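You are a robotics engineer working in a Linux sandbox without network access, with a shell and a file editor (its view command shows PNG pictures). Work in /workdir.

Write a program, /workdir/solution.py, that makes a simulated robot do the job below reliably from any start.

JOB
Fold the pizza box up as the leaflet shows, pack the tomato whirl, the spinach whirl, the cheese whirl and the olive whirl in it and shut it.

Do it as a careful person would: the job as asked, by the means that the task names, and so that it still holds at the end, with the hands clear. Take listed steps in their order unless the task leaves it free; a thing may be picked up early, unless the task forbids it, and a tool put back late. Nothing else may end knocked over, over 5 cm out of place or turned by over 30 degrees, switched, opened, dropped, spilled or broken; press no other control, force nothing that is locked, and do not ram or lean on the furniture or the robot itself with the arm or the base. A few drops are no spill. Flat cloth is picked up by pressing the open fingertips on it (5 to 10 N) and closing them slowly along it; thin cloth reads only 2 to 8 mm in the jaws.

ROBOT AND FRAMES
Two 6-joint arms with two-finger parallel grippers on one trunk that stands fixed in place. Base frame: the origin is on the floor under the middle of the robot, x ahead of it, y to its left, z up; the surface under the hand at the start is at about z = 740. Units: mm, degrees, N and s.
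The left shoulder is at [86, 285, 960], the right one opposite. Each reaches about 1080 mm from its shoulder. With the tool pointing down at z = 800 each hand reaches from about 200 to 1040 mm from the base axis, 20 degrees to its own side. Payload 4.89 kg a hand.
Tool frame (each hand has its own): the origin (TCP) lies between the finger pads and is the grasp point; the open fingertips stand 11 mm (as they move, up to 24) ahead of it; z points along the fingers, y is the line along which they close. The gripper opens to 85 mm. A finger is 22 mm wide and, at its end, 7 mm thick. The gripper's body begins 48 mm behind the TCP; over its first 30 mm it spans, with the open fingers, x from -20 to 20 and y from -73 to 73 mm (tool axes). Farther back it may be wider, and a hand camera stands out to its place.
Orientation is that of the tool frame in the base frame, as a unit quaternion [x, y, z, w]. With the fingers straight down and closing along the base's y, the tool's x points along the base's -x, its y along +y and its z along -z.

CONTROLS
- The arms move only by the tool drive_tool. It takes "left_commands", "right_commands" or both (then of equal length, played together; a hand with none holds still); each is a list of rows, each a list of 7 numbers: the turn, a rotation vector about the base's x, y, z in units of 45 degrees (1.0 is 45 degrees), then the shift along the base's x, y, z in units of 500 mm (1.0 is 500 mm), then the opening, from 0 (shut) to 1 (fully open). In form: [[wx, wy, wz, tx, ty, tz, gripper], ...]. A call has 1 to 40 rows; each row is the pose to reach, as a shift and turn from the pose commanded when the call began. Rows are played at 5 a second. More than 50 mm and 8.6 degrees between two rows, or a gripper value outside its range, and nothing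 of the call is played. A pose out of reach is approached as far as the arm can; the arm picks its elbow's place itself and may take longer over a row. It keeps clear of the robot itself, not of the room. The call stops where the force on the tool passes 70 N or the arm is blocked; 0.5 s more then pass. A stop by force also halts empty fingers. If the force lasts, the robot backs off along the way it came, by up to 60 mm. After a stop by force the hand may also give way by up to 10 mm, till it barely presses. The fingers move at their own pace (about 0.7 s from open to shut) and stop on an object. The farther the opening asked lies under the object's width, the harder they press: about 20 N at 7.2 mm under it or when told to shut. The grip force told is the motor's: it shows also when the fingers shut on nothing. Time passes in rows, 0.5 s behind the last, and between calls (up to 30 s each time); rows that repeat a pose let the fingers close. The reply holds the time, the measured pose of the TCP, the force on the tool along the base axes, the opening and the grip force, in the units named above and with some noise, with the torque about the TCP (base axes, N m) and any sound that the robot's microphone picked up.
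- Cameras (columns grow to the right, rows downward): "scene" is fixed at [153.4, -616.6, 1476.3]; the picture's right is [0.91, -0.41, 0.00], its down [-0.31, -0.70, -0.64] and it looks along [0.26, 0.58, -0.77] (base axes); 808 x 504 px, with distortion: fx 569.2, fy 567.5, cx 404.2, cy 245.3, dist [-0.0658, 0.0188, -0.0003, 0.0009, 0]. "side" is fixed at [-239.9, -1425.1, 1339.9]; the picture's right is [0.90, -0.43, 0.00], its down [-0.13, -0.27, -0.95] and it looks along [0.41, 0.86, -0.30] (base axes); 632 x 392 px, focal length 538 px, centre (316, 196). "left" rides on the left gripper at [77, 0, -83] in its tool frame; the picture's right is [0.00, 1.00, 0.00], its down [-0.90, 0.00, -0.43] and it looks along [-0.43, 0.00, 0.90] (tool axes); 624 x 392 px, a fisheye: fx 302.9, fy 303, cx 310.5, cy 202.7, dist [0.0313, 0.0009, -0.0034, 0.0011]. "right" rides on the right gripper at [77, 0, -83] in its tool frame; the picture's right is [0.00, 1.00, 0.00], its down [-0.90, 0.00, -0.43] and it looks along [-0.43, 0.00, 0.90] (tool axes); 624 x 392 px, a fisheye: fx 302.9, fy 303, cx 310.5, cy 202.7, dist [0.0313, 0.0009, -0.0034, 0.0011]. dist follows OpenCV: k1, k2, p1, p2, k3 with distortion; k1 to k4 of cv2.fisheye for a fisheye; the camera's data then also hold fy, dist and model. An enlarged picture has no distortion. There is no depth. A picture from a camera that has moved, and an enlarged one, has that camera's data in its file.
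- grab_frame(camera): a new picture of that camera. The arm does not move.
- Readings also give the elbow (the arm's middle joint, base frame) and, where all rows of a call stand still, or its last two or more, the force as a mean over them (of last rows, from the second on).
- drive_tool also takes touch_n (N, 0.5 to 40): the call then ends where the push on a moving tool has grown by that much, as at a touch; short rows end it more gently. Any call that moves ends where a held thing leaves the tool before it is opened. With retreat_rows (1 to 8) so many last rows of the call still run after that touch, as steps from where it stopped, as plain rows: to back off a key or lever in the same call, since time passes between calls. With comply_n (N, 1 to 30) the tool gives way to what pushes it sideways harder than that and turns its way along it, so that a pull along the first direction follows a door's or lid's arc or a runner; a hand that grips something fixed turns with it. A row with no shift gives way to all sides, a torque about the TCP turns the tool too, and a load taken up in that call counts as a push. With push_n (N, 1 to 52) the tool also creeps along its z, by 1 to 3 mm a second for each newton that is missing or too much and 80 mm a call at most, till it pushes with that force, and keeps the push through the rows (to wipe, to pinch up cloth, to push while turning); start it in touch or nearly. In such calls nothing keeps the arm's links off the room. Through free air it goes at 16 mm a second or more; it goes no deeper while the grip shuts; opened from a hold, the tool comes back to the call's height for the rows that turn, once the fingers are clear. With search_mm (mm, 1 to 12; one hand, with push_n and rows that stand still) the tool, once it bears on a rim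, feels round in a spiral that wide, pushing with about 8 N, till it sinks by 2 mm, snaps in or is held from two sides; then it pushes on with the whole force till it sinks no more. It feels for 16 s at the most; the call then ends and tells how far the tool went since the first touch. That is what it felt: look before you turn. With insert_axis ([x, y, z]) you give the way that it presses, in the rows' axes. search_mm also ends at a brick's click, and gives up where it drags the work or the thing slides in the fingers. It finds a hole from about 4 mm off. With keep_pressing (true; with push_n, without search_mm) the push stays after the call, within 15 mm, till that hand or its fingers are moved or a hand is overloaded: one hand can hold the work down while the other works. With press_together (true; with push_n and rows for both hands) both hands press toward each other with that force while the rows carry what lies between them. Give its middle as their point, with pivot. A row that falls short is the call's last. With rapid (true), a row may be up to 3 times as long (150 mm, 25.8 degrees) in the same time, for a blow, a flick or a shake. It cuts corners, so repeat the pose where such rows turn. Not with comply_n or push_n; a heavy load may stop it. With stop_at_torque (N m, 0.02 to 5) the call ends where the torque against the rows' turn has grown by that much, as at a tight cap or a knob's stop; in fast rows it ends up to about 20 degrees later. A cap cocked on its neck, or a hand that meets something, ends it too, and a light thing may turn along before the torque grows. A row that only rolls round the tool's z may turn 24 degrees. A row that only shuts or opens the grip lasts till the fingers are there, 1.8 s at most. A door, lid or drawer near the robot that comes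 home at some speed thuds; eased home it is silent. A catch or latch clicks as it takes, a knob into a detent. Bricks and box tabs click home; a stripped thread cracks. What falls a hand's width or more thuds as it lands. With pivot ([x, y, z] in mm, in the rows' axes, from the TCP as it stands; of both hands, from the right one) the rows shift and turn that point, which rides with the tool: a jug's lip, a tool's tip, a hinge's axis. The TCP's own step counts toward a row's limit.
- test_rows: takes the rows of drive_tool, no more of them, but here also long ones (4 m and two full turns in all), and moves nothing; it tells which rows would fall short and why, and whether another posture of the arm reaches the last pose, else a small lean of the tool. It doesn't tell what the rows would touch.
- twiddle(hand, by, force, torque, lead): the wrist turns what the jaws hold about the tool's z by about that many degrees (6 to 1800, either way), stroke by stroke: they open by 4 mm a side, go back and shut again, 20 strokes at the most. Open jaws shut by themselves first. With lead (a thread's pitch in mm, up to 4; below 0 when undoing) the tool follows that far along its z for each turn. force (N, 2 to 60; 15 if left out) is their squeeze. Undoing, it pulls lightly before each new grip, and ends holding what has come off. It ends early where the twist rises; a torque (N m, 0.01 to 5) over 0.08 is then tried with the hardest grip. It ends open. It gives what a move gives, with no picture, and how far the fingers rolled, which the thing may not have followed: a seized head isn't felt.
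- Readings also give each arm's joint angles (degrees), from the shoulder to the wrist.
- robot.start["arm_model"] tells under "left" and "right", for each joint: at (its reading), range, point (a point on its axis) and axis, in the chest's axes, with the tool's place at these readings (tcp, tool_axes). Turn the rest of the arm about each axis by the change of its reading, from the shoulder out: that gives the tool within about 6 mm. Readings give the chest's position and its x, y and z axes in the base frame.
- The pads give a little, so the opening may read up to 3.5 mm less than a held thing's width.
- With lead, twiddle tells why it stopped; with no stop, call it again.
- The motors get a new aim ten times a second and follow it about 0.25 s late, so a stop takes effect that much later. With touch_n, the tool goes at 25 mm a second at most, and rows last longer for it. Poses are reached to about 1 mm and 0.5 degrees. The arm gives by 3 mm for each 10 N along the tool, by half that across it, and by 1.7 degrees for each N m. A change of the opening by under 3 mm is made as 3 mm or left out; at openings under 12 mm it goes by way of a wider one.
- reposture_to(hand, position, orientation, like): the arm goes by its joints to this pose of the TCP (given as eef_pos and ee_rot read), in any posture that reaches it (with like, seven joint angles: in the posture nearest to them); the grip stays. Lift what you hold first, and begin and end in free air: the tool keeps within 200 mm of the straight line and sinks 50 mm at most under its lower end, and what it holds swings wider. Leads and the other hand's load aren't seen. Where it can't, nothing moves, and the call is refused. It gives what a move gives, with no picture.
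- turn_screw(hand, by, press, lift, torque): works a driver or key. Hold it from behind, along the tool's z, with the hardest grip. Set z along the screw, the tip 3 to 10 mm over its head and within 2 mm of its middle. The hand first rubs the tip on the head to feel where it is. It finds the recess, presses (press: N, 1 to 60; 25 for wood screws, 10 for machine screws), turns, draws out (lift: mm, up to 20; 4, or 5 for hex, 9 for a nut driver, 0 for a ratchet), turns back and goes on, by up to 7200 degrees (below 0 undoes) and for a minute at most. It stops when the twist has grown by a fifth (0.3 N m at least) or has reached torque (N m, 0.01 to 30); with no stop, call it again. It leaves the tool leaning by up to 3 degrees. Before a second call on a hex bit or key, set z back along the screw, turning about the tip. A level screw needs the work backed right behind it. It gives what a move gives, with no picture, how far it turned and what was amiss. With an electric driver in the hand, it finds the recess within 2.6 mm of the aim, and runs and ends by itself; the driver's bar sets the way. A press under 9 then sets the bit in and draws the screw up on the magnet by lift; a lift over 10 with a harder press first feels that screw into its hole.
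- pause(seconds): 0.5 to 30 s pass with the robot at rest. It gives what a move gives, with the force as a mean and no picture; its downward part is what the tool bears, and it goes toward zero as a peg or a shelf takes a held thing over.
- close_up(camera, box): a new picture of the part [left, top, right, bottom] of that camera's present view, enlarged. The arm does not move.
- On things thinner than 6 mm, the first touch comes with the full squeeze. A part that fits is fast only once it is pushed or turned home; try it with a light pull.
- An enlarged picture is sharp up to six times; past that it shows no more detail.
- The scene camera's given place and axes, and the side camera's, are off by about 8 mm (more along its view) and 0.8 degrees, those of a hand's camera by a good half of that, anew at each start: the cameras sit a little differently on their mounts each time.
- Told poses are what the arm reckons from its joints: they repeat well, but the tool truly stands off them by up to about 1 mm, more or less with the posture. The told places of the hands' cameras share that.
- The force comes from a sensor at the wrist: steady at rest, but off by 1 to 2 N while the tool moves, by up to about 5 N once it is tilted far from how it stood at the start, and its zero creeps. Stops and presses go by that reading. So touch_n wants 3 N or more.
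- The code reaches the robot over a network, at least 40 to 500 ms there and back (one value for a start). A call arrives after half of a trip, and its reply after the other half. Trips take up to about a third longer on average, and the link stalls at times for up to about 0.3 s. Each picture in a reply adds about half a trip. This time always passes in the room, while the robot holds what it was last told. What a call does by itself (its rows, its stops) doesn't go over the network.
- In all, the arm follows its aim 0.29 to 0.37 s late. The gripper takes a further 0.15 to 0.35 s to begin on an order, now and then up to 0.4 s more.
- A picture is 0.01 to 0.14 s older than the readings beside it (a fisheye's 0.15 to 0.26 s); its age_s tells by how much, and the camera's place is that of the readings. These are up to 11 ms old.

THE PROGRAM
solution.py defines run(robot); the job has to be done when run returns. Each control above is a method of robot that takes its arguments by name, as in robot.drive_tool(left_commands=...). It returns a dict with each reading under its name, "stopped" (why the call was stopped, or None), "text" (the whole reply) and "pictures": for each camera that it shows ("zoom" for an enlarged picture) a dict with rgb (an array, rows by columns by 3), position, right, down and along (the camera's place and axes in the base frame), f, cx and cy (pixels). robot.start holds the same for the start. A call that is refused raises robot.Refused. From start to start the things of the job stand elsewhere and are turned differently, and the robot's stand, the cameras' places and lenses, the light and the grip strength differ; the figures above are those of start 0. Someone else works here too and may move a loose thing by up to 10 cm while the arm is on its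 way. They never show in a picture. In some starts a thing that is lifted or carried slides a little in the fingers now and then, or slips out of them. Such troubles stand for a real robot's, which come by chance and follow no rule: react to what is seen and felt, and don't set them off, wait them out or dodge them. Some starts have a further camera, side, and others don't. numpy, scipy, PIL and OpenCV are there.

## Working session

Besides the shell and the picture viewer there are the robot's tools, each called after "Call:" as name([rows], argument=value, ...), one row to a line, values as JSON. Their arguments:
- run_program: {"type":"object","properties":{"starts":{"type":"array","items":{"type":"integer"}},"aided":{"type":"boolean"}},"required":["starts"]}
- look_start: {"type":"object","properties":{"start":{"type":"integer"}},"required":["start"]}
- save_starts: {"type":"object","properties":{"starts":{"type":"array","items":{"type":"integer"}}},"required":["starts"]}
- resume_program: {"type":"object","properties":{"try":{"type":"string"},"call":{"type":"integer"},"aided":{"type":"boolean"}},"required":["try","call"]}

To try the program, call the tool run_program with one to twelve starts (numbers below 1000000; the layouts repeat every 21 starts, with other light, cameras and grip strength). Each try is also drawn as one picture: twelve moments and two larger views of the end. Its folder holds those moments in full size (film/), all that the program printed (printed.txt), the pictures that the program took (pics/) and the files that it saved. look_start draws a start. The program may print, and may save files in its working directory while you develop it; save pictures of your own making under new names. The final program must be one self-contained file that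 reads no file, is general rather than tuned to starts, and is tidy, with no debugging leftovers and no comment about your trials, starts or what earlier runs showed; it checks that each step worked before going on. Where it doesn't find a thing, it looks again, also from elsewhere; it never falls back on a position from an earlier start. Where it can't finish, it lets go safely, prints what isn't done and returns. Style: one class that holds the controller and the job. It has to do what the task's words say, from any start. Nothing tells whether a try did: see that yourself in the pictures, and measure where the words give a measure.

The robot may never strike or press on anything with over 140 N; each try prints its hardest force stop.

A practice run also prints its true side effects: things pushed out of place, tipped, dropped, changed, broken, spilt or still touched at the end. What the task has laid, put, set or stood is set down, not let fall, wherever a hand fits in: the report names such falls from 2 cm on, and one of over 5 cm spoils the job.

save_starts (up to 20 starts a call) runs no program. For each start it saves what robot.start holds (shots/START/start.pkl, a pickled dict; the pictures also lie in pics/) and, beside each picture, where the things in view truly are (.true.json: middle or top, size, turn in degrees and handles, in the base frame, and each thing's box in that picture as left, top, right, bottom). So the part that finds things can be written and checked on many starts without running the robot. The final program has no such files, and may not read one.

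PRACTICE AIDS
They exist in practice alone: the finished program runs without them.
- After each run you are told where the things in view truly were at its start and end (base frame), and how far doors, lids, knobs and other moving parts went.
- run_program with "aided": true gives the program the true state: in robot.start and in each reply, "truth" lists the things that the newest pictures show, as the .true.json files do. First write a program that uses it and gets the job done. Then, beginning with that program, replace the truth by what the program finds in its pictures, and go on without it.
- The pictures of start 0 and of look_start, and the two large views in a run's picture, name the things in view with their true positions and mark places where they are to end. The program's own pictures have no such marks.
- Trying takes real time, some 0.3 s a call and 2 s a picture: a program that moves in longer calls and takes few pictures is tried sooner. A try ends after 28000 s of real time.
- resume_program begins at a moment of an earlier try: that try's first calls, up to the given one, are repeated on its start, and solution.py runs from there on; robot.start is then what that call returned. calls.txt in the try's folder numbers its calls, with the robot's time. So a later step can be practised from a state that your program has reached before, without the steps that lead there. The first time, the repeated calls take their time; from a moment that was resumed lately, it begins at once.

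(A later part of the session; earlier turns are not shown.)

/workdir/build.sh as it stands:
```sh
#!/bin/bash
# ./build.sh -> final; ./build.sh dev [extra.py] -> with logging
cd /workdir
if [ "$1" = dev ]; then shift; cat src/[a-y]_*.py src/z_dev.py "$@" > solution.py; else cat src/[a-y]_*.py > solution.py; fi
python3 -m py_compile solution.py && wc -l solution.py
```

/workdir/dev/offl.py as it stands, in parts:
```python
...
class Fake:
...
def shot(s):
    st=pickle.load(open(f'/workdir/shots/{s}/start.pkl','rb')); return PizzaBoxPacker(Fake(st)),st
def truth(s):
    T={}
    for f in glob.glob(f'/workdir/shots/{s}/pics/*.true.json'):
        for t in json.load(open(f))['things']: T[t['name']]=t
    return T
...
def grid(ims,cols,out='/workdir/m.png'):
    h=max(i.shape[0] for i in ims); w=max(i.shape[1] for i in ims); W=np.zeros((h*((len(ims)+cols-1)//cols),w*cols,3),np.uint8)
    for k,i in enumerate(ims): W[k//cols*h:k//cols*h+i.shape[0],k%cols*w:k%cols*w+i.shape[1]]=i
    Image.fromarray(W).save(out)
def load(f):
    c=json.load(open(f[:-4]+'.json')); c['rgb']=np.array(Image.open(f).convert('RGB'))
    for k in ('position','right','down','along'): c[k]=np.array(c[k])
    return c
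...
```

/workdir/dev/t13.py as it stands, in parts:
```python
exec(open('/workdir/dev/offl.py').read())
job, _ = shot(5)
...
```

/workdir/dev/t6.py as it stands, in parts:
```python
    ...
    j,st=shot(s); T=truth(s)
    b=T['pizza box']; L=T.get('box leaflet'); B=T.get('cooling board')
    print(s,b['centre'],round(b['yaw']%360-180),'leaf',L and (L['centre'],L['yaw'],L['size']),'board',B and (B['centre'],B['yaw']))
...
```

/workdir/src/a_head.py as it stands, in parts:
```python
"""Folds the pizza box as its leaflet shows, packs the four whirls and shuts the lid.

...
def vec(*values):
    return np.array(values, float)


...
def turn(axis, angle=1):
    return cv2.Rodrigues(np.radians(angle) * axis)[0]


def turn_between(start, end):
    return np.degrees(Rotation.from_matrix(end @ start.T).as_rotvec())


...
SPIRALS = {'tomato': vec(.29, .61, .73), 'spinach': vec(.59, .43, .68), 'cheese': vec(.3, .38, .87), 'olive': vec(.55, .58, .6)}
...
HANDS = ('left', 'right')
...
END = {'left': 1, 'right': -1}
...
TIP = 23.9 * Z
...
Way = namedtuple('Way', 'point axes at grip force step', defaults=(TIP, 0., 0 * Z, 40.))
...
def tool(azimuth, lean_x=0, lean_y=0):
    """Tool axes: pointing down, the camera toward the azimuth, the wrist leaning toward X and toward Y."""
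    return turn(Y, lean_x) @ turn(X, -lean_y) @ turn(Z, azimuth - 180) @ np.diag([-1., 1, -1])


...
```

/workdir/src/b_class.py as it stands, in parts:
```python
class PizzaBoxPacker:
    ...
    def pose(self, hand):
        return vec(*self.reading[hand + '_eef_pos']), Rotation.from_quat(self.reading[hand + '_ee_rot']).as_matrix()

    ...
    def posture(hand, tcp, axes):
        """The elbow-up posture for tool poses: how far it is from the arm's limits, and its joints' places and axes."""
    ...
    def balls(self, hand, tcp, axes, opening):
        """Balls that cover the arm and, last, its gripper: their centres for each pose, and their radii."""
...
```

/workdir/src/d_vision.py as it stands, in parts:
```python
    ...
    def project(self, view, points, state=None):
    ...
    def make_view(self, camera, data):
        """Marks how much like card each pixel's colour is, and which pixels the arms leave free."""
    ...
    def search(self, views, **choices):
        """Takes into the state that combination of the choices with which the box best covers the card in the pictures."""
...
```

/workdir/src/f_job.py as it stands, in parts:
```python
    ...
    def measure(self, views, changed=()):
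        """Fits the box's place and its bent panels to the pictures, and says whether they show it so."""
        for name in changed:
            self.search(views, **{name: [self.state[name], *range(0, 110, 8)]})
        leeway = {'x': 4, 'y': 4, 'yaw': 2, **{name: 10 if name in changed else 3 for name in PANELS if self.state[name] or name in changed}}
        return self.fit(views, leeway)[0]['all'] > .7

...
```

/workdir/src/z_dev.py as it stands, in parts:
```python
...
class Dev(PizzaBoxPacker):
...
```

View /workdir/m.png

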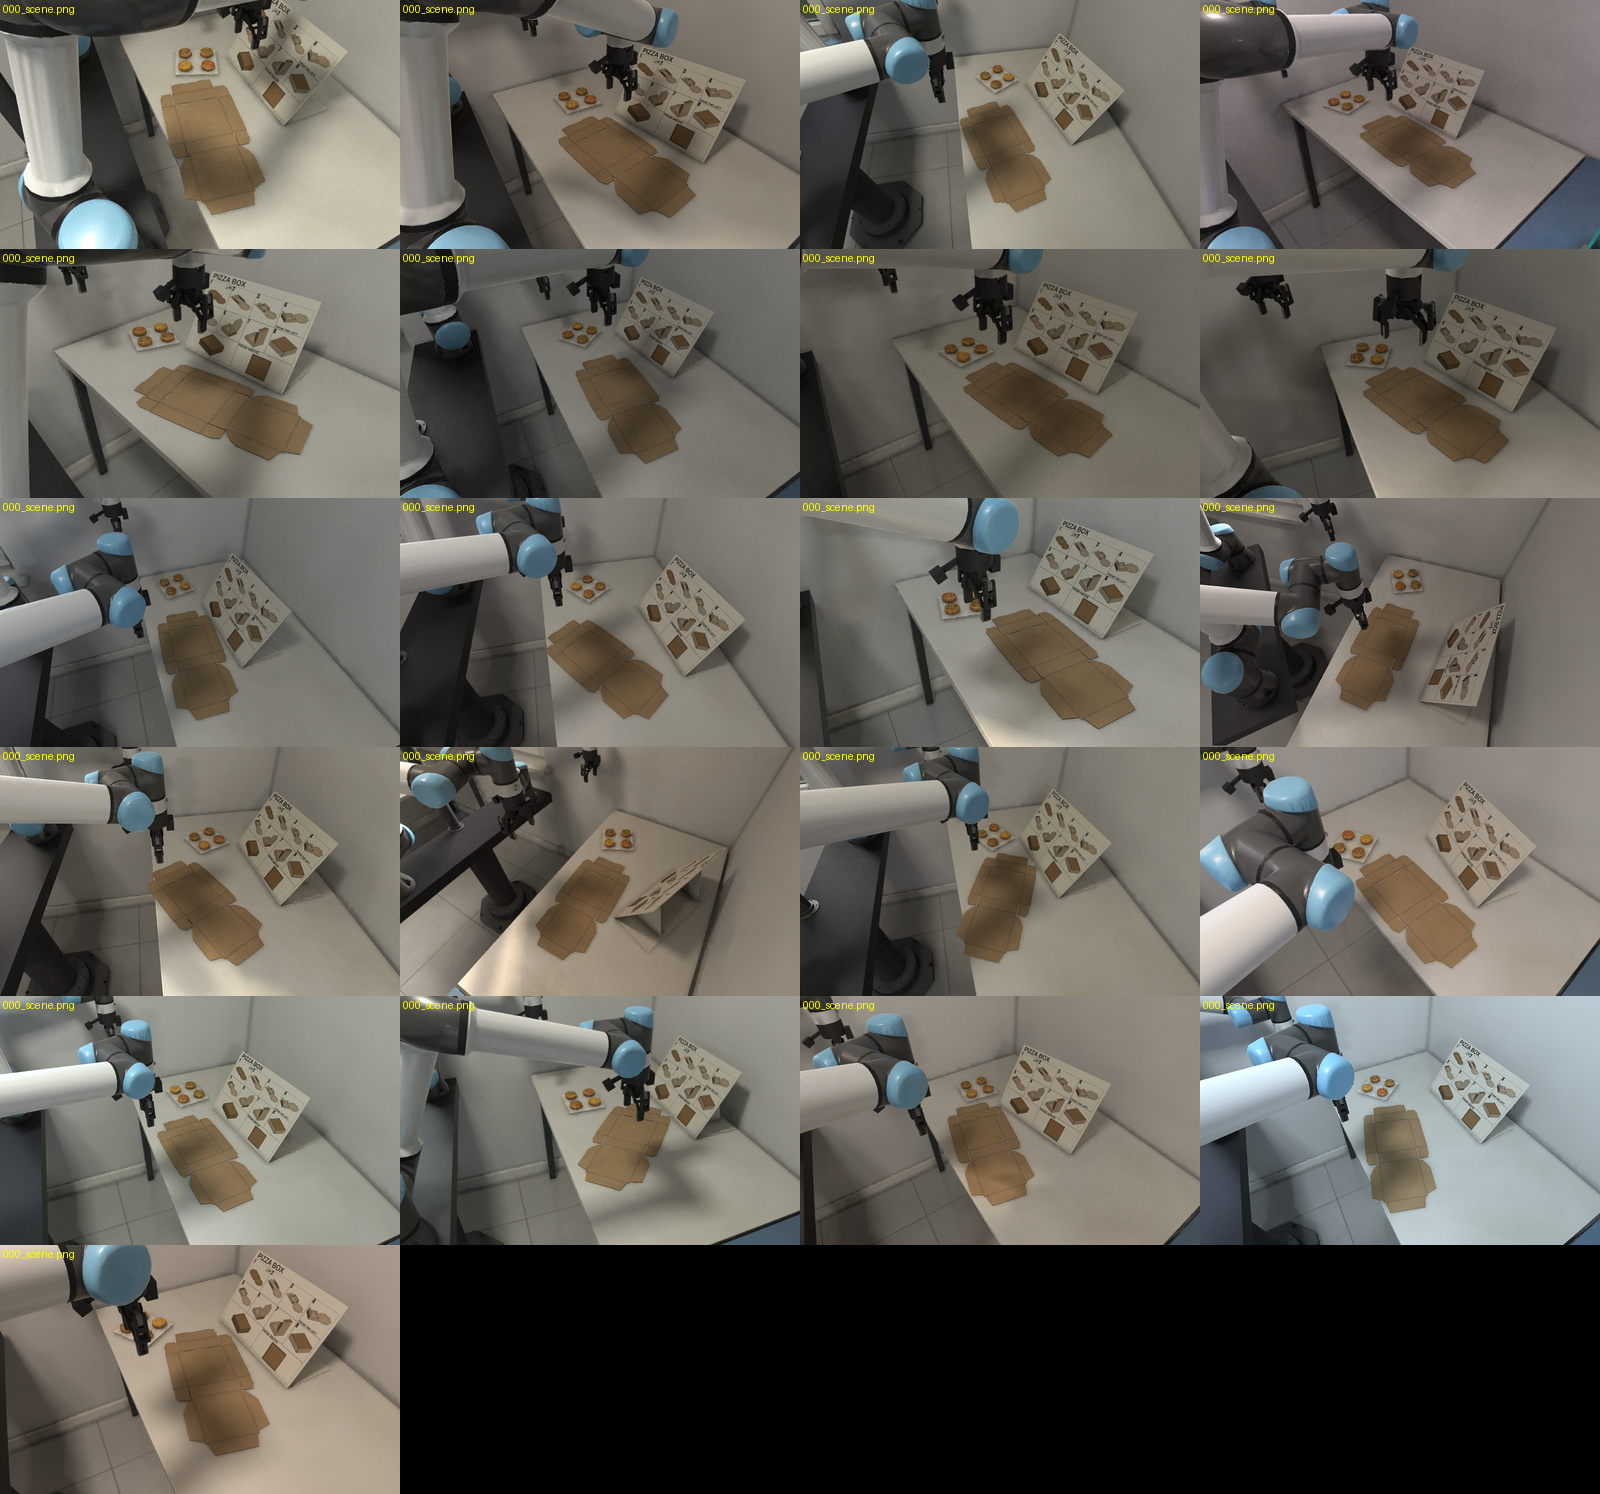

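```bash
cd /workdir; cat > dev/t14.py <<'E'
exec(open('/workdir/dev/offl.py').read())
ims=[]
for s in range(21):
    j,st=shot(s); T=truth(s)
    v=j.make_view('scene',st['pictures']['scene'])
    xs=np.arange(1400,100,-4.); ys=np.arange(1000,-300,-4.)
    P=np.stack(np.meshgrid(xs,ys,indexing='ij'),-1); P=np.concatenate([P,np.full(P.shape[:2]+(1,),740.)],-1)
    u=j.project(v,P).astype(np.float32); im=cv2.remap(v.data['rgb'],u[...,0],u[...,1],cv2.INTER_LINEAR).astype(float)
    im=np.clip(im*220/np.percentile(im,97),0,255).astype(np.uint8).copy()
    for y in range(500,1000,100):
        c=int((1000-y)/4); im[::6,c]=(255,0,0); cv2.putText(im,str(y//100),(c-3,320),0,.35,(255,255,0))
    cv2.putText(im,str(s),(3,14),0,.5,(255,255,0)); ims.append(im)
    W=np.array([T[n+' whirl']['centre'][:2] for n in SPIRALS if n+' whirl' in T])
    print(s,T['pizza box']['centre'][:2],T.get('cooling board',{}).get('centre'),W[:,1].max(), [k for k in T if 'pizza' not in k and 'whirl' not in k])
grid(ims,5)
E
python3 dev/t14.py
```

```text
0 [422.0, -52.0] [525.0, 234.0, 745.0] 291.0 ['cooling board', 'box leaflet']
1 [536.0, -57.0] None 322.0 ['box leaflet']
2 [733.0, 12.0] [801.0, 373.0, 745.0] 433.0 ['cooling board']
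3 [777.0, -61.0] [773.0, 349.0, 745.0] 403.0 ['cooling board']
4 [592.0, -2.0] None 440.0 []
5 [621.0, -59.0] [638.0, 340.0, 745.0] 401.0 ['cooling board']
6 [736.0, -52.0] None 324.0 []
7 [703.0, -394.0] None -75.0 []
8 [749.0, 106.0] None 564.0 []
9 [653.0, -74.0] [724.0, 334.0, 745.0] 396.0 ['cooling board']
10 [784.0, -76.0] [662.0, 248.0, 745.0] 301.0 ['cooling board']
11 [622.0, -404.0] None -76.0 []
12 [721.0, -32.0] None 356.0 []
13 [784.0, 66.0] [733.0, 411.0, 745.0] 470.0 ['cooling board']
14 [681.0, -12.0] None 374.0 []
15 [842.0, -36.0] [828.0, 281.0, 745.0] 342.0 ['cooling board']
16 [759.0, 5.0] [847.0, 363.0, 745.0] 414.0 ['cooling board']
17 [837.0, -73.0] [709.0, 200.0, 745.0] 246.0 ['cooling board']
18 [809.0, 62.0] None 392.0 []
19 [761.0, 21.0] None 418.0 []
20 [801.0, 52.0] [675.0, 340.0, 745.0] 401.0 ['cooling board']
```

View /workdir/m.png

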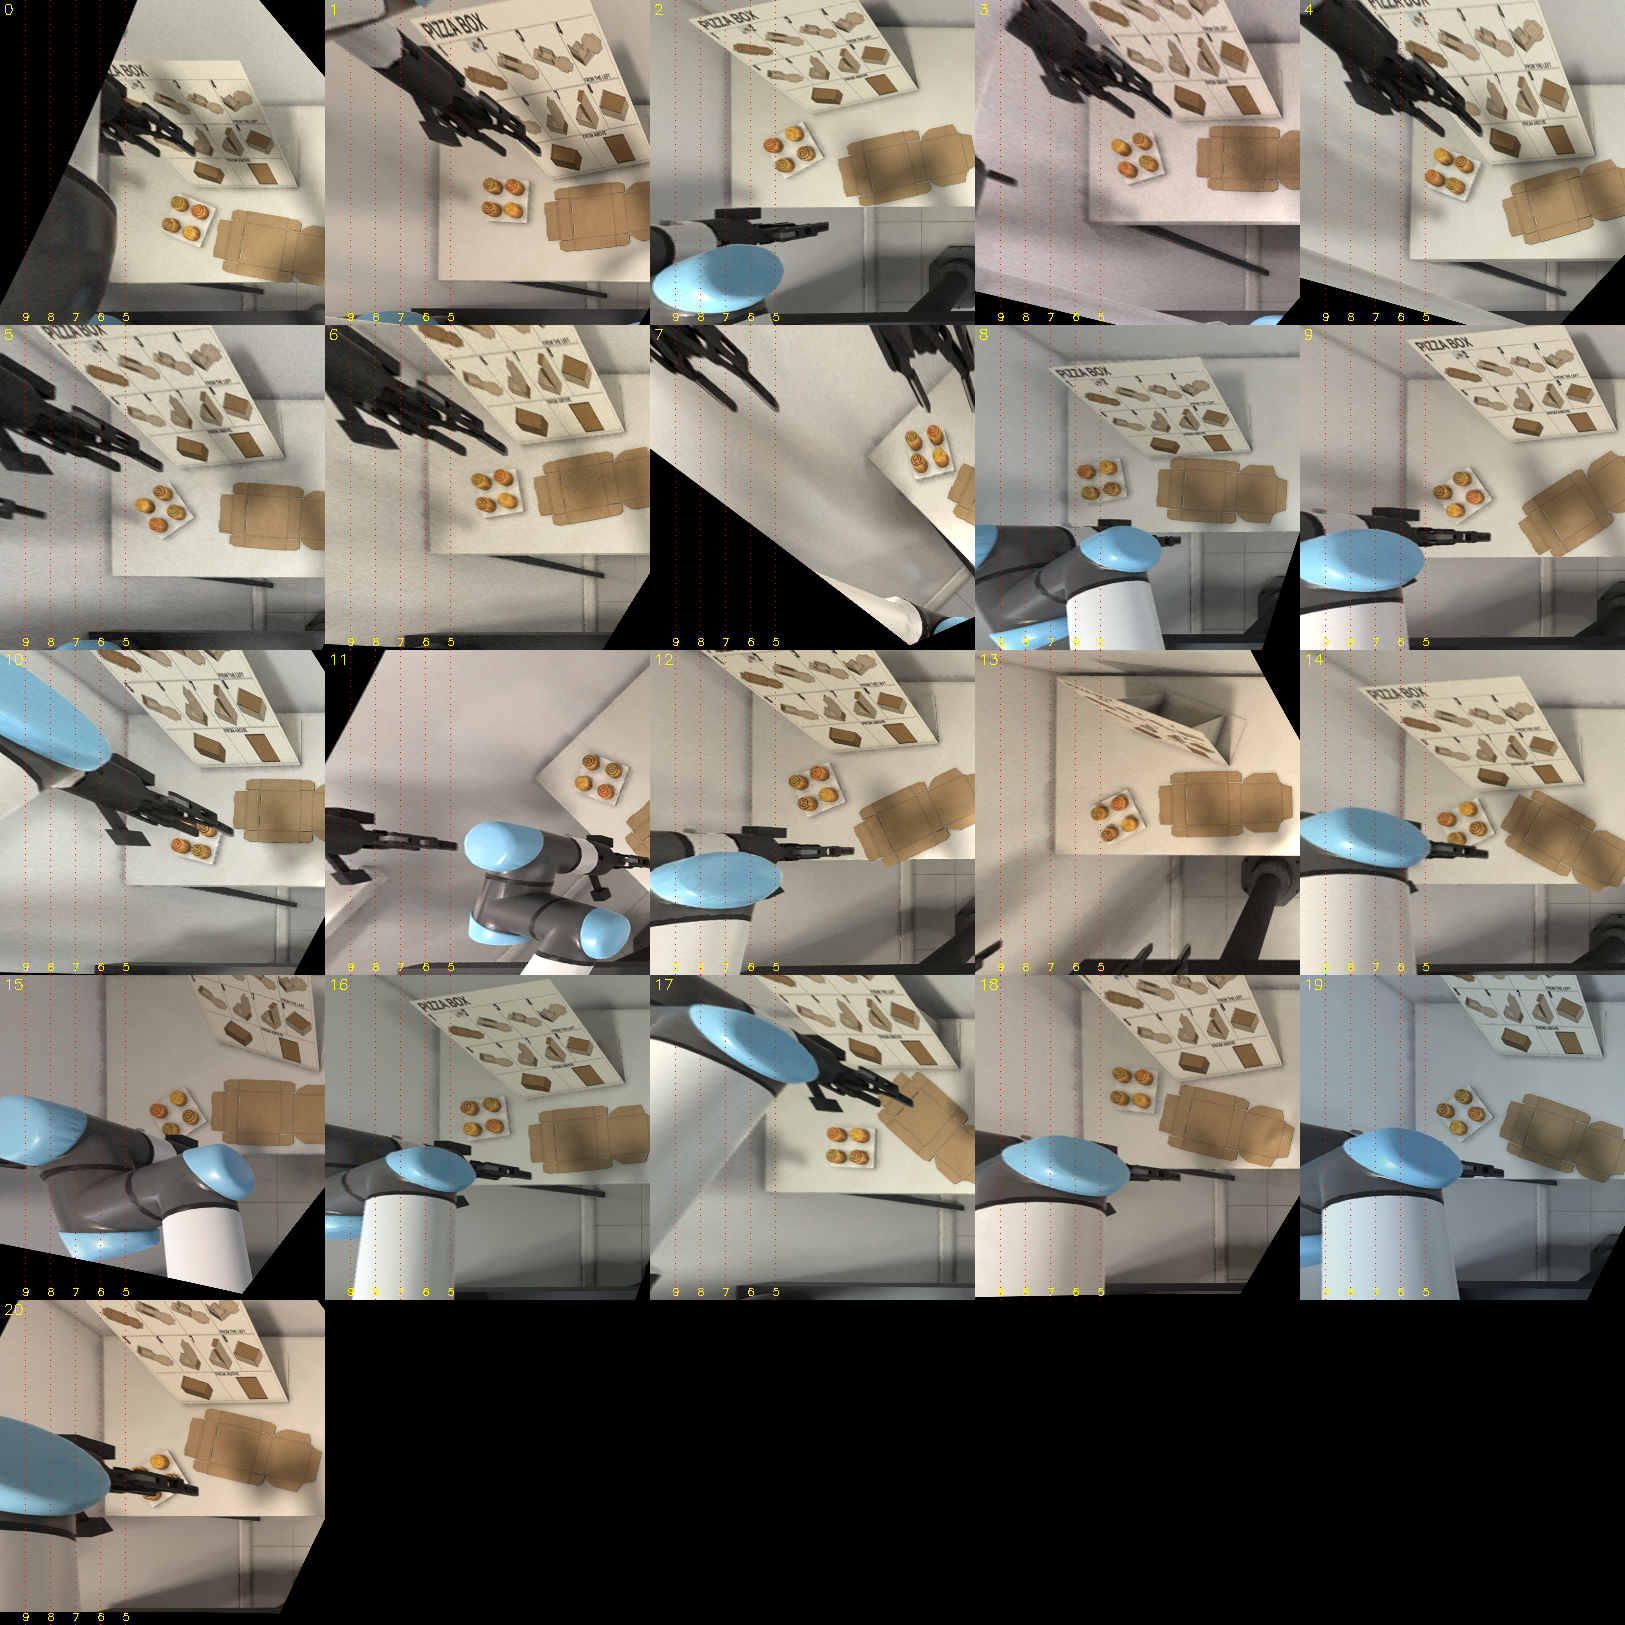

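```bash
cd /workdir; cat > dev/t15.py <<'E'
exec(open('/workdir/dev/offl.py').read())
ims=[]
for s in range(21):
    j,st=shot(s)
    v=j.make_view('scene',st['pictures']['scene'])
    xs=np.arange(1000,0,-3.); ys=np.arange(1000,200,-3.)
    P=np.stack(np.meshgrid(xs,ys,indexing='ij'),-1); P=np.concatenate([P,np.full(P.shape[:2]+(1,),0.)],-1)
    u=j.project(v,P).astype(np.float32); im=cv2.remap(v.data['rgb'],u[...,0],u[...,1],cv2.INTER_LINEAR).astype(float)
    im=np.clip(im*240/np.percentile(im,90),0,255).astype(np.uint8).copy()
    for y in range(400,1000,100):
        c=int((1000-y)/3); im[::6,c]=(255,0,0); cv2.putText(im,str(y//100),(c-3,328),0,.35,(255,255,0))
    cv2.putText(im,str(s),(3,14),0,.5,(255,255,0)); ims.append(im)
grid(ims,6)
E
python3 dev/t15.py; grep -n "STEP.*\(tomato\|spinach\|cheese\|olive\)" runs/046_start5/printed.txt runs/046_start15/printed.txt
```

```text
runs/046_start5/printed.txt:119:STEP tomato #199 hand=left azimuth=165 lean=0 turned=45 t474
runs/046_start5/printed.txt:128:STEP spinach #210 hand=left azimuth=180 lean=0 turned=45 t499
runs/046_start5/printed.txt:137:STEP cheese #221 hand=left azimuth=165 lean=0 turned=45 t523
runs/046_start5/printed.txt:146:STEP olive #232 hand=left azimuth=180 lean=0 turned=45 t547
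runs/046_start15/printed.txt:116:STEP tomato #193 hand=left azimuth=180 lean=10 turned=45 t536
runs/046_start15/printed.txt:127:STEP spinach #204 hand=left azimuth=180 lean=0 turned=45 t566
runs/046_start15/printed.txt:136:STEP cheese #215 hand=left azimuth=180 lean=0 turned=45 t593
runs/046_start15/printed.txt:145:STEP olive #226 hand=left azimuth=180 lean=0 turned=45 t619
```

View /workdir/m.png

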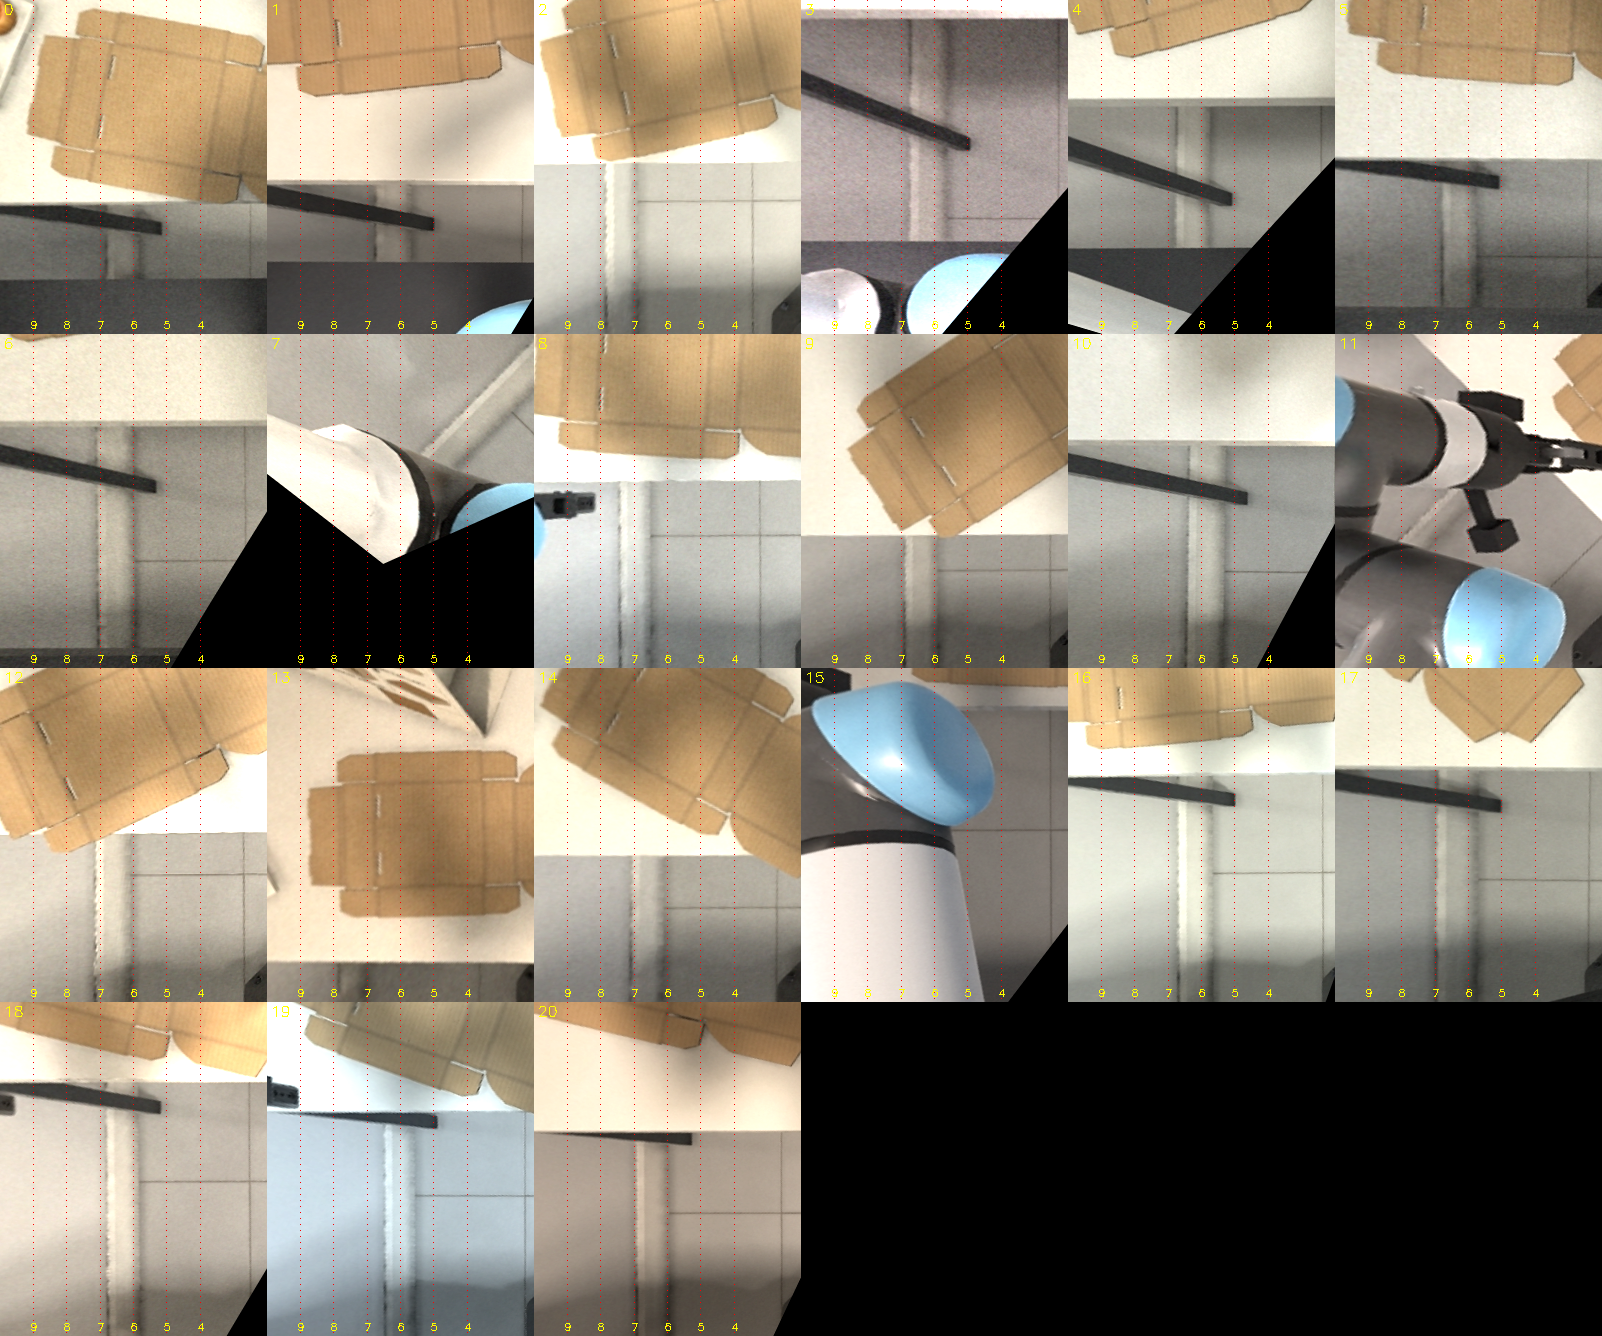

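```bash
cd /workdir
cat > dev/k7.py <<'E'
def run(robot):
    job = Dev(robot)
    for hand in HANDS:
        e = END[hand]
        for label, axes in (('hold0', tool(90*e, 0, 20*e)), ('hold30', turn(Z, 30*e) @ tool(90*e, 0, 20*e)), ('vert180', tool(180)), ('vert90', tool(90*e)), ('lean15', tool(180, -15))):
            for z in (742, 850, 950):
                out = []
                for y in (100, 200, 300, 380) if hand == 'left' else (100, 200, 300, 400, 500):
                    p0, R0 = job.pose(hand)
                    tcps = [vec(x, y * e, z) - axes @ TIP for x in range(480, 180, -10)]
                    rows = [[*(turn_between(R0, axes) / 45).tolist(), *((t - p0) / 500).tolist(), 0.] for t in tcps]
                    text = robot.test_rows(**{hand + '_commands': rows})['text']
                    import re
                    m = re.search(r'rows? (\d+)', text)
                    if label == 'hold0' and z == 742 and y == 300: print(text[:600])
                    if m:
                        t = tcps[int(m.group(1)) - 1]
                        out.append('%d:x%d s%.0f %s' % (y, t[0], job.posture(hand, t, axes).slack, 'B' if 'body' in text else '?'))
                    else: out.append('%d:free' % y)
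                print(hand, label, z, *out, sep=' | ')
E
./build.sh dev dev/k7.py
```

```text
1161 solution.py
```

Call:
run_program(starts=[0], aided=true)

```text
start 0: the program ran to its end; ended at 8 s after 135 calls; force stops 0; side effects: none; picture: runs/049_start0/film.png
truly, at the start (base frame, mm): pizza box middle [422.0, -52.0, 741.0], turned 170.0 degrees; tomato whirl middle [551.0, 178.0, 761.0], turned -112.0 degrees; pizza box inside top [422.0, -54.0, 743.0], turned 170.0 degrees; spinach whirl middle [583.0, 257.0, 761.0], turned -42.0 degrees; cheese whirl middle [468.0, 212.0, 761.0], turned 28.0 degrees; olive whirl middle [500.0, 291.0, 761.0], turned 98.0 degrees; cooling board middle [525.0, 234.0, 745.0], turned -112.0 degrees; box leaflet middle [753.0, 12.0, 873.0], turned -91.0 degrees; pizza box left side middle [526.0, -71.0, 741.0], turned to 0.0 degrees (shut 90.0, open 0.0); pizza box left front ear middle [546.0, 39.0, 741.0], turned to -0.0 degrees (shut 90.0, open 0.0); pizza box left back ear middle [506.0, -180.0, 741.0], turned to 0.0 degrees (shut 90.0, open 0.0); pizza box front wall middle [442.0, 57.0, 741.0], turned to -0.0 degrees (shut 90.0, open 0.0); pizza box wall top middle [447.0, 84.0, 741.0], turned to -0.0 degrees (shut 90.0, open 0.0); pizza box inner wall middle [452.0, 110.0, 741.0], turned to 0.0 degrees (shut 90.0, open 0.0); pizza box back wall middle [402.0, -161.0, 741.0], turned to -0.0 degrees (shut 90.0, open 0.0); pizza box right side middle [318.0, -33.0, 741.0], turned to 0.0 degrees (shut 90.0, open 0.0)
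truly, at the end (base frame, mm): pizza box middle [422.0, -52.0, 741.0], turned 170.0 degrees; tomato whirl middle [551.0, 178.0, 761.0], turned -112.0 degrees; pizza box inside top [422.0, -54.0, 743.0], turned 170.0 degrees; spinach whirl middle [583.0, 257.0, 761.0], turned -42.0 degrees; cheese whirl middle [468.0, 212.0, 761.0], turned 28.0 degrees; olive whirl middle [500.0, 291.0, 761.0], turned 98.0 degrees; cooling board middle [525.0, 234.0, 745.0], turned -112.0 degrees; box leaflet middle [753.0, 12.0, 873.0], turned -91.0 degrees; pizza box left side middle [526.0, -71.0, 741.0], turned to 0.0 degrees (shut 90.0, open 0.0); pizza box left front ear middle [546.0, 39.0, 741.0], turned to -0.0 degrees (shut 90.0, open 0.0); pizza box left back ear middle [506.0, -180.0, 741.0], turned to 0.0 degrees (shut 90.0, open 0.0); pizza box front wall middle [442.0, 57.0, 741.0], turned to -0.0 degrees (shut 90.0, open 0.0); pizza box wall top middle [447.0, 84.0, 741.0], turned to -0.0 degrees (shut 90.0, open 0.0); pizza box inner wall middle [452.0, 110.0, 741.0], turned to 0.0 degrees (shut 90.0, open 0.0); pizza box back wall middle [402.0, -161.0, 741.0], turned to -0.0 degrees (shut 90.0, open 0.0); pizza box right side middle [318.0, -33.0, 741.0], turned to 0.0 degrees (shut 90.0, open 0.0)
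truly, parts that move: pizza box left side turns from 90 (shut) to 0 (open) degrees: 0 at the start, 0 to 0 on the way, 0 at the end; pizza box left front ear turns from 90 (shut) to 0 (open) degrees: -0 at the start, -0 to -0 on the way, -0 at the end; pizza box left back ear turns from 90 (shut) to 0 (open) degrees: 0 at the start, 0 to 0 on the way, 0 at the end; pizza box front wall turns from 90 (shut) to 0 (open) degrees: -0 at the start, -0 to -0 on the way, -0 at the end; pizza box wall top turns from 90 (shut) to 0 (open) degrees: -0 at the start, -0 to -0 on the way, -0 at the end; pizza box inner wall turns from 90 (shut) to 0 (open) degrees: 0 at the start, 0 to 0 on the way, 0 at the end; pizza box back wall turns from 90 (shut) to 0 (open) degrees: -0 at the start, -0 to -0 on the way, -0 at the end; pizza box right side turns from 90 (shut) to 0 (open) degrees: 0 at the start, 0 to 0 on the way, 0 at the end
 200:free | 300:x275 s-101 B | 380:x295 s-73 B
left | vert180 | 742 | 100:free | 200:x220 s17 B | 300:x300 s12 B | 380:x320 s6 B
left | vert180 | 850 | 100:free | 200:free | 300:x240 s-50 B | 380:x260 s-66 B
left | vert180 | 950 | 100:free | 200:free | 300:free | 380:x230 s-108 B
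left | vert90 | 742 | 100:x230 s117 B | 200:x230 s24 B | 300:x300 s12 B | 380:x320 s6 B
left | vert90 | 850 | 100:free | 200:free | 300:x220 s-72 B | 380:x250 s-79 B
left | vert90 | 950 | 100:free | 200:free | 300:x210 s-82 B | 380:x240 s-93 B
left | lean15 | 742 | 100:x183 s78 B | 200:x293 s27 B | 300:x373 s27 B | 380:x393 s22 B
left | lean15 | 850 | 100:free | 200:x183 s-33 B | 300:x313 s-35 B | 380:x343 s-37 B
left | lean15 | 950 | 100:free | 200:free | 300:x223 s-135 B | 380:x293 s-104 B
right hand would fall short: row 16, 17, 18, 19, 20, 21, 22, 23, 24, 25, 26, 27, 28, 29, 30 (row 16: the arm would meet the robot's body; short by 4.0 mm and 0.0 degrees; no clear posture reaches the last pose from here)
right | hold0 | 742 | 100:x230 s33 B | 200:x300 s17 B | 300:x330 s17 B | 400:x320 s17 B | 500:x260 s8 B
right | hold0 | 850 | 100:free | 200:x220 s-64 B | 300:x270 s-54 B | 400:x270 s-39 B | 500:x210 s-30 B
right | hold0 | 950 | 100:free | 200:free | 300:x270 s-54 B | 400:x280 s-28 B | 500:x200 s-39 ?
right | hold30 | 742 | 100:x235 s26 B | 200:x335 s21 B | 300:x375 s23 B | 400:x365 s16 B | 500:x315 s13 B
right | hold30 | 850 | 100:free | 200:x275 s-38 B | 300:x305 s-60 B | 400:x305 s-54 B | 500:x265 s-31 B
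right | hold30 | 950 | 100:free | 200:free | 300:x275 s-101 B | 400:x295 s-66 B | 500:x265 s-31 B
right | vert180 | 742 | 100:free | 200:x220 s17 B | 300:x300 s12 B | 400:x330 s15 B | 500:x310 s6 B
right | vert180 | 850 | 100:free | 200:free | 300:x240 s-50 B | 400:x260 s-70 B | 500:x240 s-76 B
right | vert180 | 950 | 100:free | 200:free | 300:free | 400:x250 s-84 B | 500:x240 s-76 B
right | vert90 | 742 | 100:x230 s117 B | 200:x230 s24 B | 300:x300 s12 B | 400:x330 s15 B | 500:x310 s6 B
right | vert90 | 850 | 100:free | 200:free | 300:x220 s-72 B | 400:x250 s-84 B | 500:x230 s-88 B
right | vert90 | 950 | 100:free | 200:free | 300:x210 s-82 B | 400:x250 s-84 B | 500:x240 s-76 B
right | lean15 | 742 | 100:x183 s78 B | 200:x293 s27 B | 300:x373 s27 B | 400:x393 s19 B | 500:x383 s20 B
right | lean15 | 850 | 100:free | 200:free | 300:x313 s-35 B | 400:x343 s-40 B | 500:x323 s-49 B
right | lean15 | 950 | 100:free | 200:free | 300:x223 s-135 B | 400:x313 s-80 B | 500:x303 s-74 B
```

```bash
cd /workdir; cat > dev/t16.py <<'E'
exec(open('/workdir/dev/offl.py').read())
for s in list(range(21))+[26,47,68,89]:
    j,st=shot(s); n=turn(Z,-45 if s%21 in (7,11) else 0)@Y
    c,r=j.balls('left',*j.pose('left'),85); T=truth(s)
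    W=np.array([T[k+' whirl']['centre'] for k in SPIRALS if k+' whirl' in T])
    print(s,j.pose('left')[0],'extent %.0f'%(c@n+r).max(),'whirl %.0f'%(W@n).max())
E
python3 dev/t16.py; grep -h "whirls#" runs/048_start0/printed.txt runs/046_start*/printed.txt | cut -c1-150 | head -60; ls runs/048_start18/pics runs/048_start0/pics | grep png
```

```text
0 [540.5 376.  979.1] extent 543 whirl 291
1 [ 442.2  344.2 1075.4] extent 516 whirl 322
2 [ 513.3  428.6 1058. ] extent 579 whirl 433
3 [ 464.1  314.3 1018.3] extent 496 whirl 403
4 [ 432.6  356.  1040.8] extent 523 whirl 440
5 [504.8 404.8 973.2] extent 562 whirl 401
6 [ 470.7  304.7 1069.3] extent 489 whirl 324
7 [ 560.8   10.4 1051.9] extent 556 whirl 594
8 [ 564.6  492.5 1079.3] extent 630 whirl 564
9 [ 580.9  353.3 1007.1] extent 528 whirl 396
10 [ 707.1  359.3 1013.9] extent 536 whirl 301
11 [ 559.7   22.4 1064.4] extent 561 whirl 587
12 [549.2 428.  984.4] extent 582 whirl 356
13 [485.  542.2 993.9] extent 651 whirl 470
14 [473.3 440.6 982.7] extent 582 whirl 374
15 [ 572.1  345.5 1047.2] extent 522 whirl 342
16 [ 529.6  438.7 1045.1] extent 588 whirl 414
17 [ 552.2  340.4 1016.7] extent 517 whirl 246
18 [ 433.5  355.4 1057.7] extent 523 whirl 392
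19 [493.1 418.3 981.6] extent 570 whirl 418
20 [ 407.9  384.1 1078. ] extent 538 whirl 401
26 [ 501.4  396.6 1032.4] extent 556 whirl 401
47 [ 407.2  385.  1061.2] extent 539 whirl 401
68 [ 481.9  431.9 1007. ] extent 577 whirl 401
89 [651.3 428.2 982.5] extent 589 whirl 401
 whirls#11 cheese [ 1.2 -2.6] olive [ 2.2 -0.6] tomato [ 3.7 -4.6]
 whirls#13 cheese [ 4.4 -6.7] tomato [ 5.4 -7.2] olive [ 2.4 -1.7]
 whirls#15 olive [ 1.6 -1.4] cheese [-0.9 -1.9] spinach [ 1.1 -1.9] tomato [ 1.6 -5.4]
 whirls#11 cheese [-0.1 -3.4] olive [ 0.9 -1.4] tomato [ 3.9 -5.4]
 whirls#13 cheese [ 3.9 -6.5] tomato [ 4.9 -7. ] olive [ 1.9 -1.5]
 whirls#15 olive [ 1.4 -2.2] cheese [-1.1 -2.7] spinach [ 0.9 -1.2] tomato [ 1.4 -6.2]
 whirls#11 spinach [ 2.2 -2.2] olive [ 0.7 -2.7] cheese [ 2.7 -2.2] tomato [ 1.2 -1.7]
 whirls#193 spinach [ 1.4 -1. ] tomato [ 1.9 -0.5] cheese [ 3.4 -2.5] olive [ 1.4 -1.5]
 whirls#202 tomato [ 1.9 -3.6] olive [0.4 1.4]
 whirls#204 spinach [ 2.2 -1.8] olive [ 2.2 -2.3]
 whirls#213 tomato [ 2.  -3.5] olive [0.5 1.5] spinach [ 3.5 -4. ]
 whirls#215 cheese [ 1.7 -1.3] olive [-0.3 -1.8] tomato [-4.8 50.2]
 whirls#224 tomato [ 1.6 -4. ] cheese [ 2.6 -2.5] olive [1.6 2.5] spinach [ 3.1 -4.5]
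 whirls#226 olive [ 2.  -1.7] cheese [-0.  -2.2] tomato [-1.   3.8] spinach [2.  3.3]
 whirls#235 tomato [ 1.4 -3.1] cheese [ 2.4 -3.1] olive [ 0.9 -2.1] spinach [ 2.9 -5.1]
 whirls#11 tomato [0.5 1.7] spinach [ 1.  -0.3] cheese [3.  0.7] olive [ 2.  -0.3]
 whirls#199 tomato [1.9 0.4] spinach [ 2.4 -1.6] cheese [ 2.9 -0.6]
 whirls#208 tomato [ 1.4 -3.9] spinach [5.4 1.1]
 whirls#210 spinach [ 2.1 -1.1] cheese [2.6 1.4] olive [1.6 0.4] tomato [-1.9  2.9]
 whirls#219 spinach [ 1.1 -2.6] tomato [ 0.1 -2.1]
 whirls#221 cheese [1.6 0.3] olive [ 0.6 -0.7]
 whirls#230 cheese [ 3.  -2.1] spinach [ 1.5 -2.1] tomato [ 0.5 -3.1]
 whirls#232 olive [ 1.1 -1. ] cheese [3.1 7. ]
 whirls#241 olive [ 0.6 -2.5] cheese [ 3.6 -2.5] spinach [ 2.1 -2.5] tomato [ 1.1 -3.5]
 whirls#11 cheese [ 2.2 -6.9] olive [-0.3 -2.4] spinach [-1.3 -2.4]
 whirls#13 olive [-2.1 -1.5]
 whirls#15 olive [-0.3 -2.6] cheese [ 0.7 -8.6] spinach [-1.3 -2.6] tomato [ 4.2 -8.6]
000_left.png
000_right.png
000_scene.png
000_side.png
003_left.png
004_right.png
006_left.png
007_right.png
010_left.png
011_right.png
014_left.png
016_left.png
018_left.png
021_left.png
022_right.png
000_left.png
000_right.png
000_scene.png
000_side.png
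003_left.png
004_right.png
006_left.png
007_right.png
010_left.png
011_right.png
014_left.png
```

```bash
cd /workdir; cat >> dev/offl.py <<'E'
def noted(run):
    "yields (call, job, views, truth) for each look of a run"
    notes=pickle.load(open(f'/workdir/runs/{run}/notes.pkl','rb'))
    grabs=[int(l.split()[0]) for l in open(f'/workdir/runs/{run}/calls.txt') if 'grab_frame' in l]
    pics=[f for f in sorted(glob.glob(f'/workdir/runs/{run}/pics/*.png')) if not os.path.basename(f).startswith('000')]
    pics.sort(key=lambda f:int(os.path.basename(f).split('_')[0]))
    by=dict(zip(grabs,pics))
    for call in sorted(notes):
        n=notes[call]; fs=[by[c] for c in (call-1,call) if c in by]
        if not fs: continue
        j=PizzaBoxPacker(Fake(n['reading'])); j.state.update(n['state']); j.grey=dict(n['grey']); j.whirls=dict(n['whirls']); j.table_edge=n['edge']
        j.holder,j.hold=n['holder'],n['hold'] and Way(*n['hold'])
        yield call,j,(lambda j=j,fs=fs:[j.make_view(f.split('_')[-1][:-4],load(f)) for f in fs]),n['truth']
E
cat > dev/t17.py <<'E'
exec(open('/workdir/dev/offl.py').read())
ims=[]
for run,calls in (('048_start18',(11,)),('048_start0',(11,13,15)),('048_start7',(11,13)),('046_start15',(202,215,235)),('046_start5',(199,208,232))):
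    for call,j,views,T in noted(run):
        if call in calls:
            v=views()[-1]; im=np.clip(v.data['rgb']*(220/np.percentile(v.data['rgb'],95)),0,255); im[...,2]+=60*(1-v.seen); im=np.clip(im,0,255).astype(np.uint8).copy()
            cv2.putText(im,f'{run} {call}',(3,14),0,.5,(255,255,0)); ims.append(im)
grid(ims,3)
E
python3 dev/t17.py
```

```text
(no output)
```

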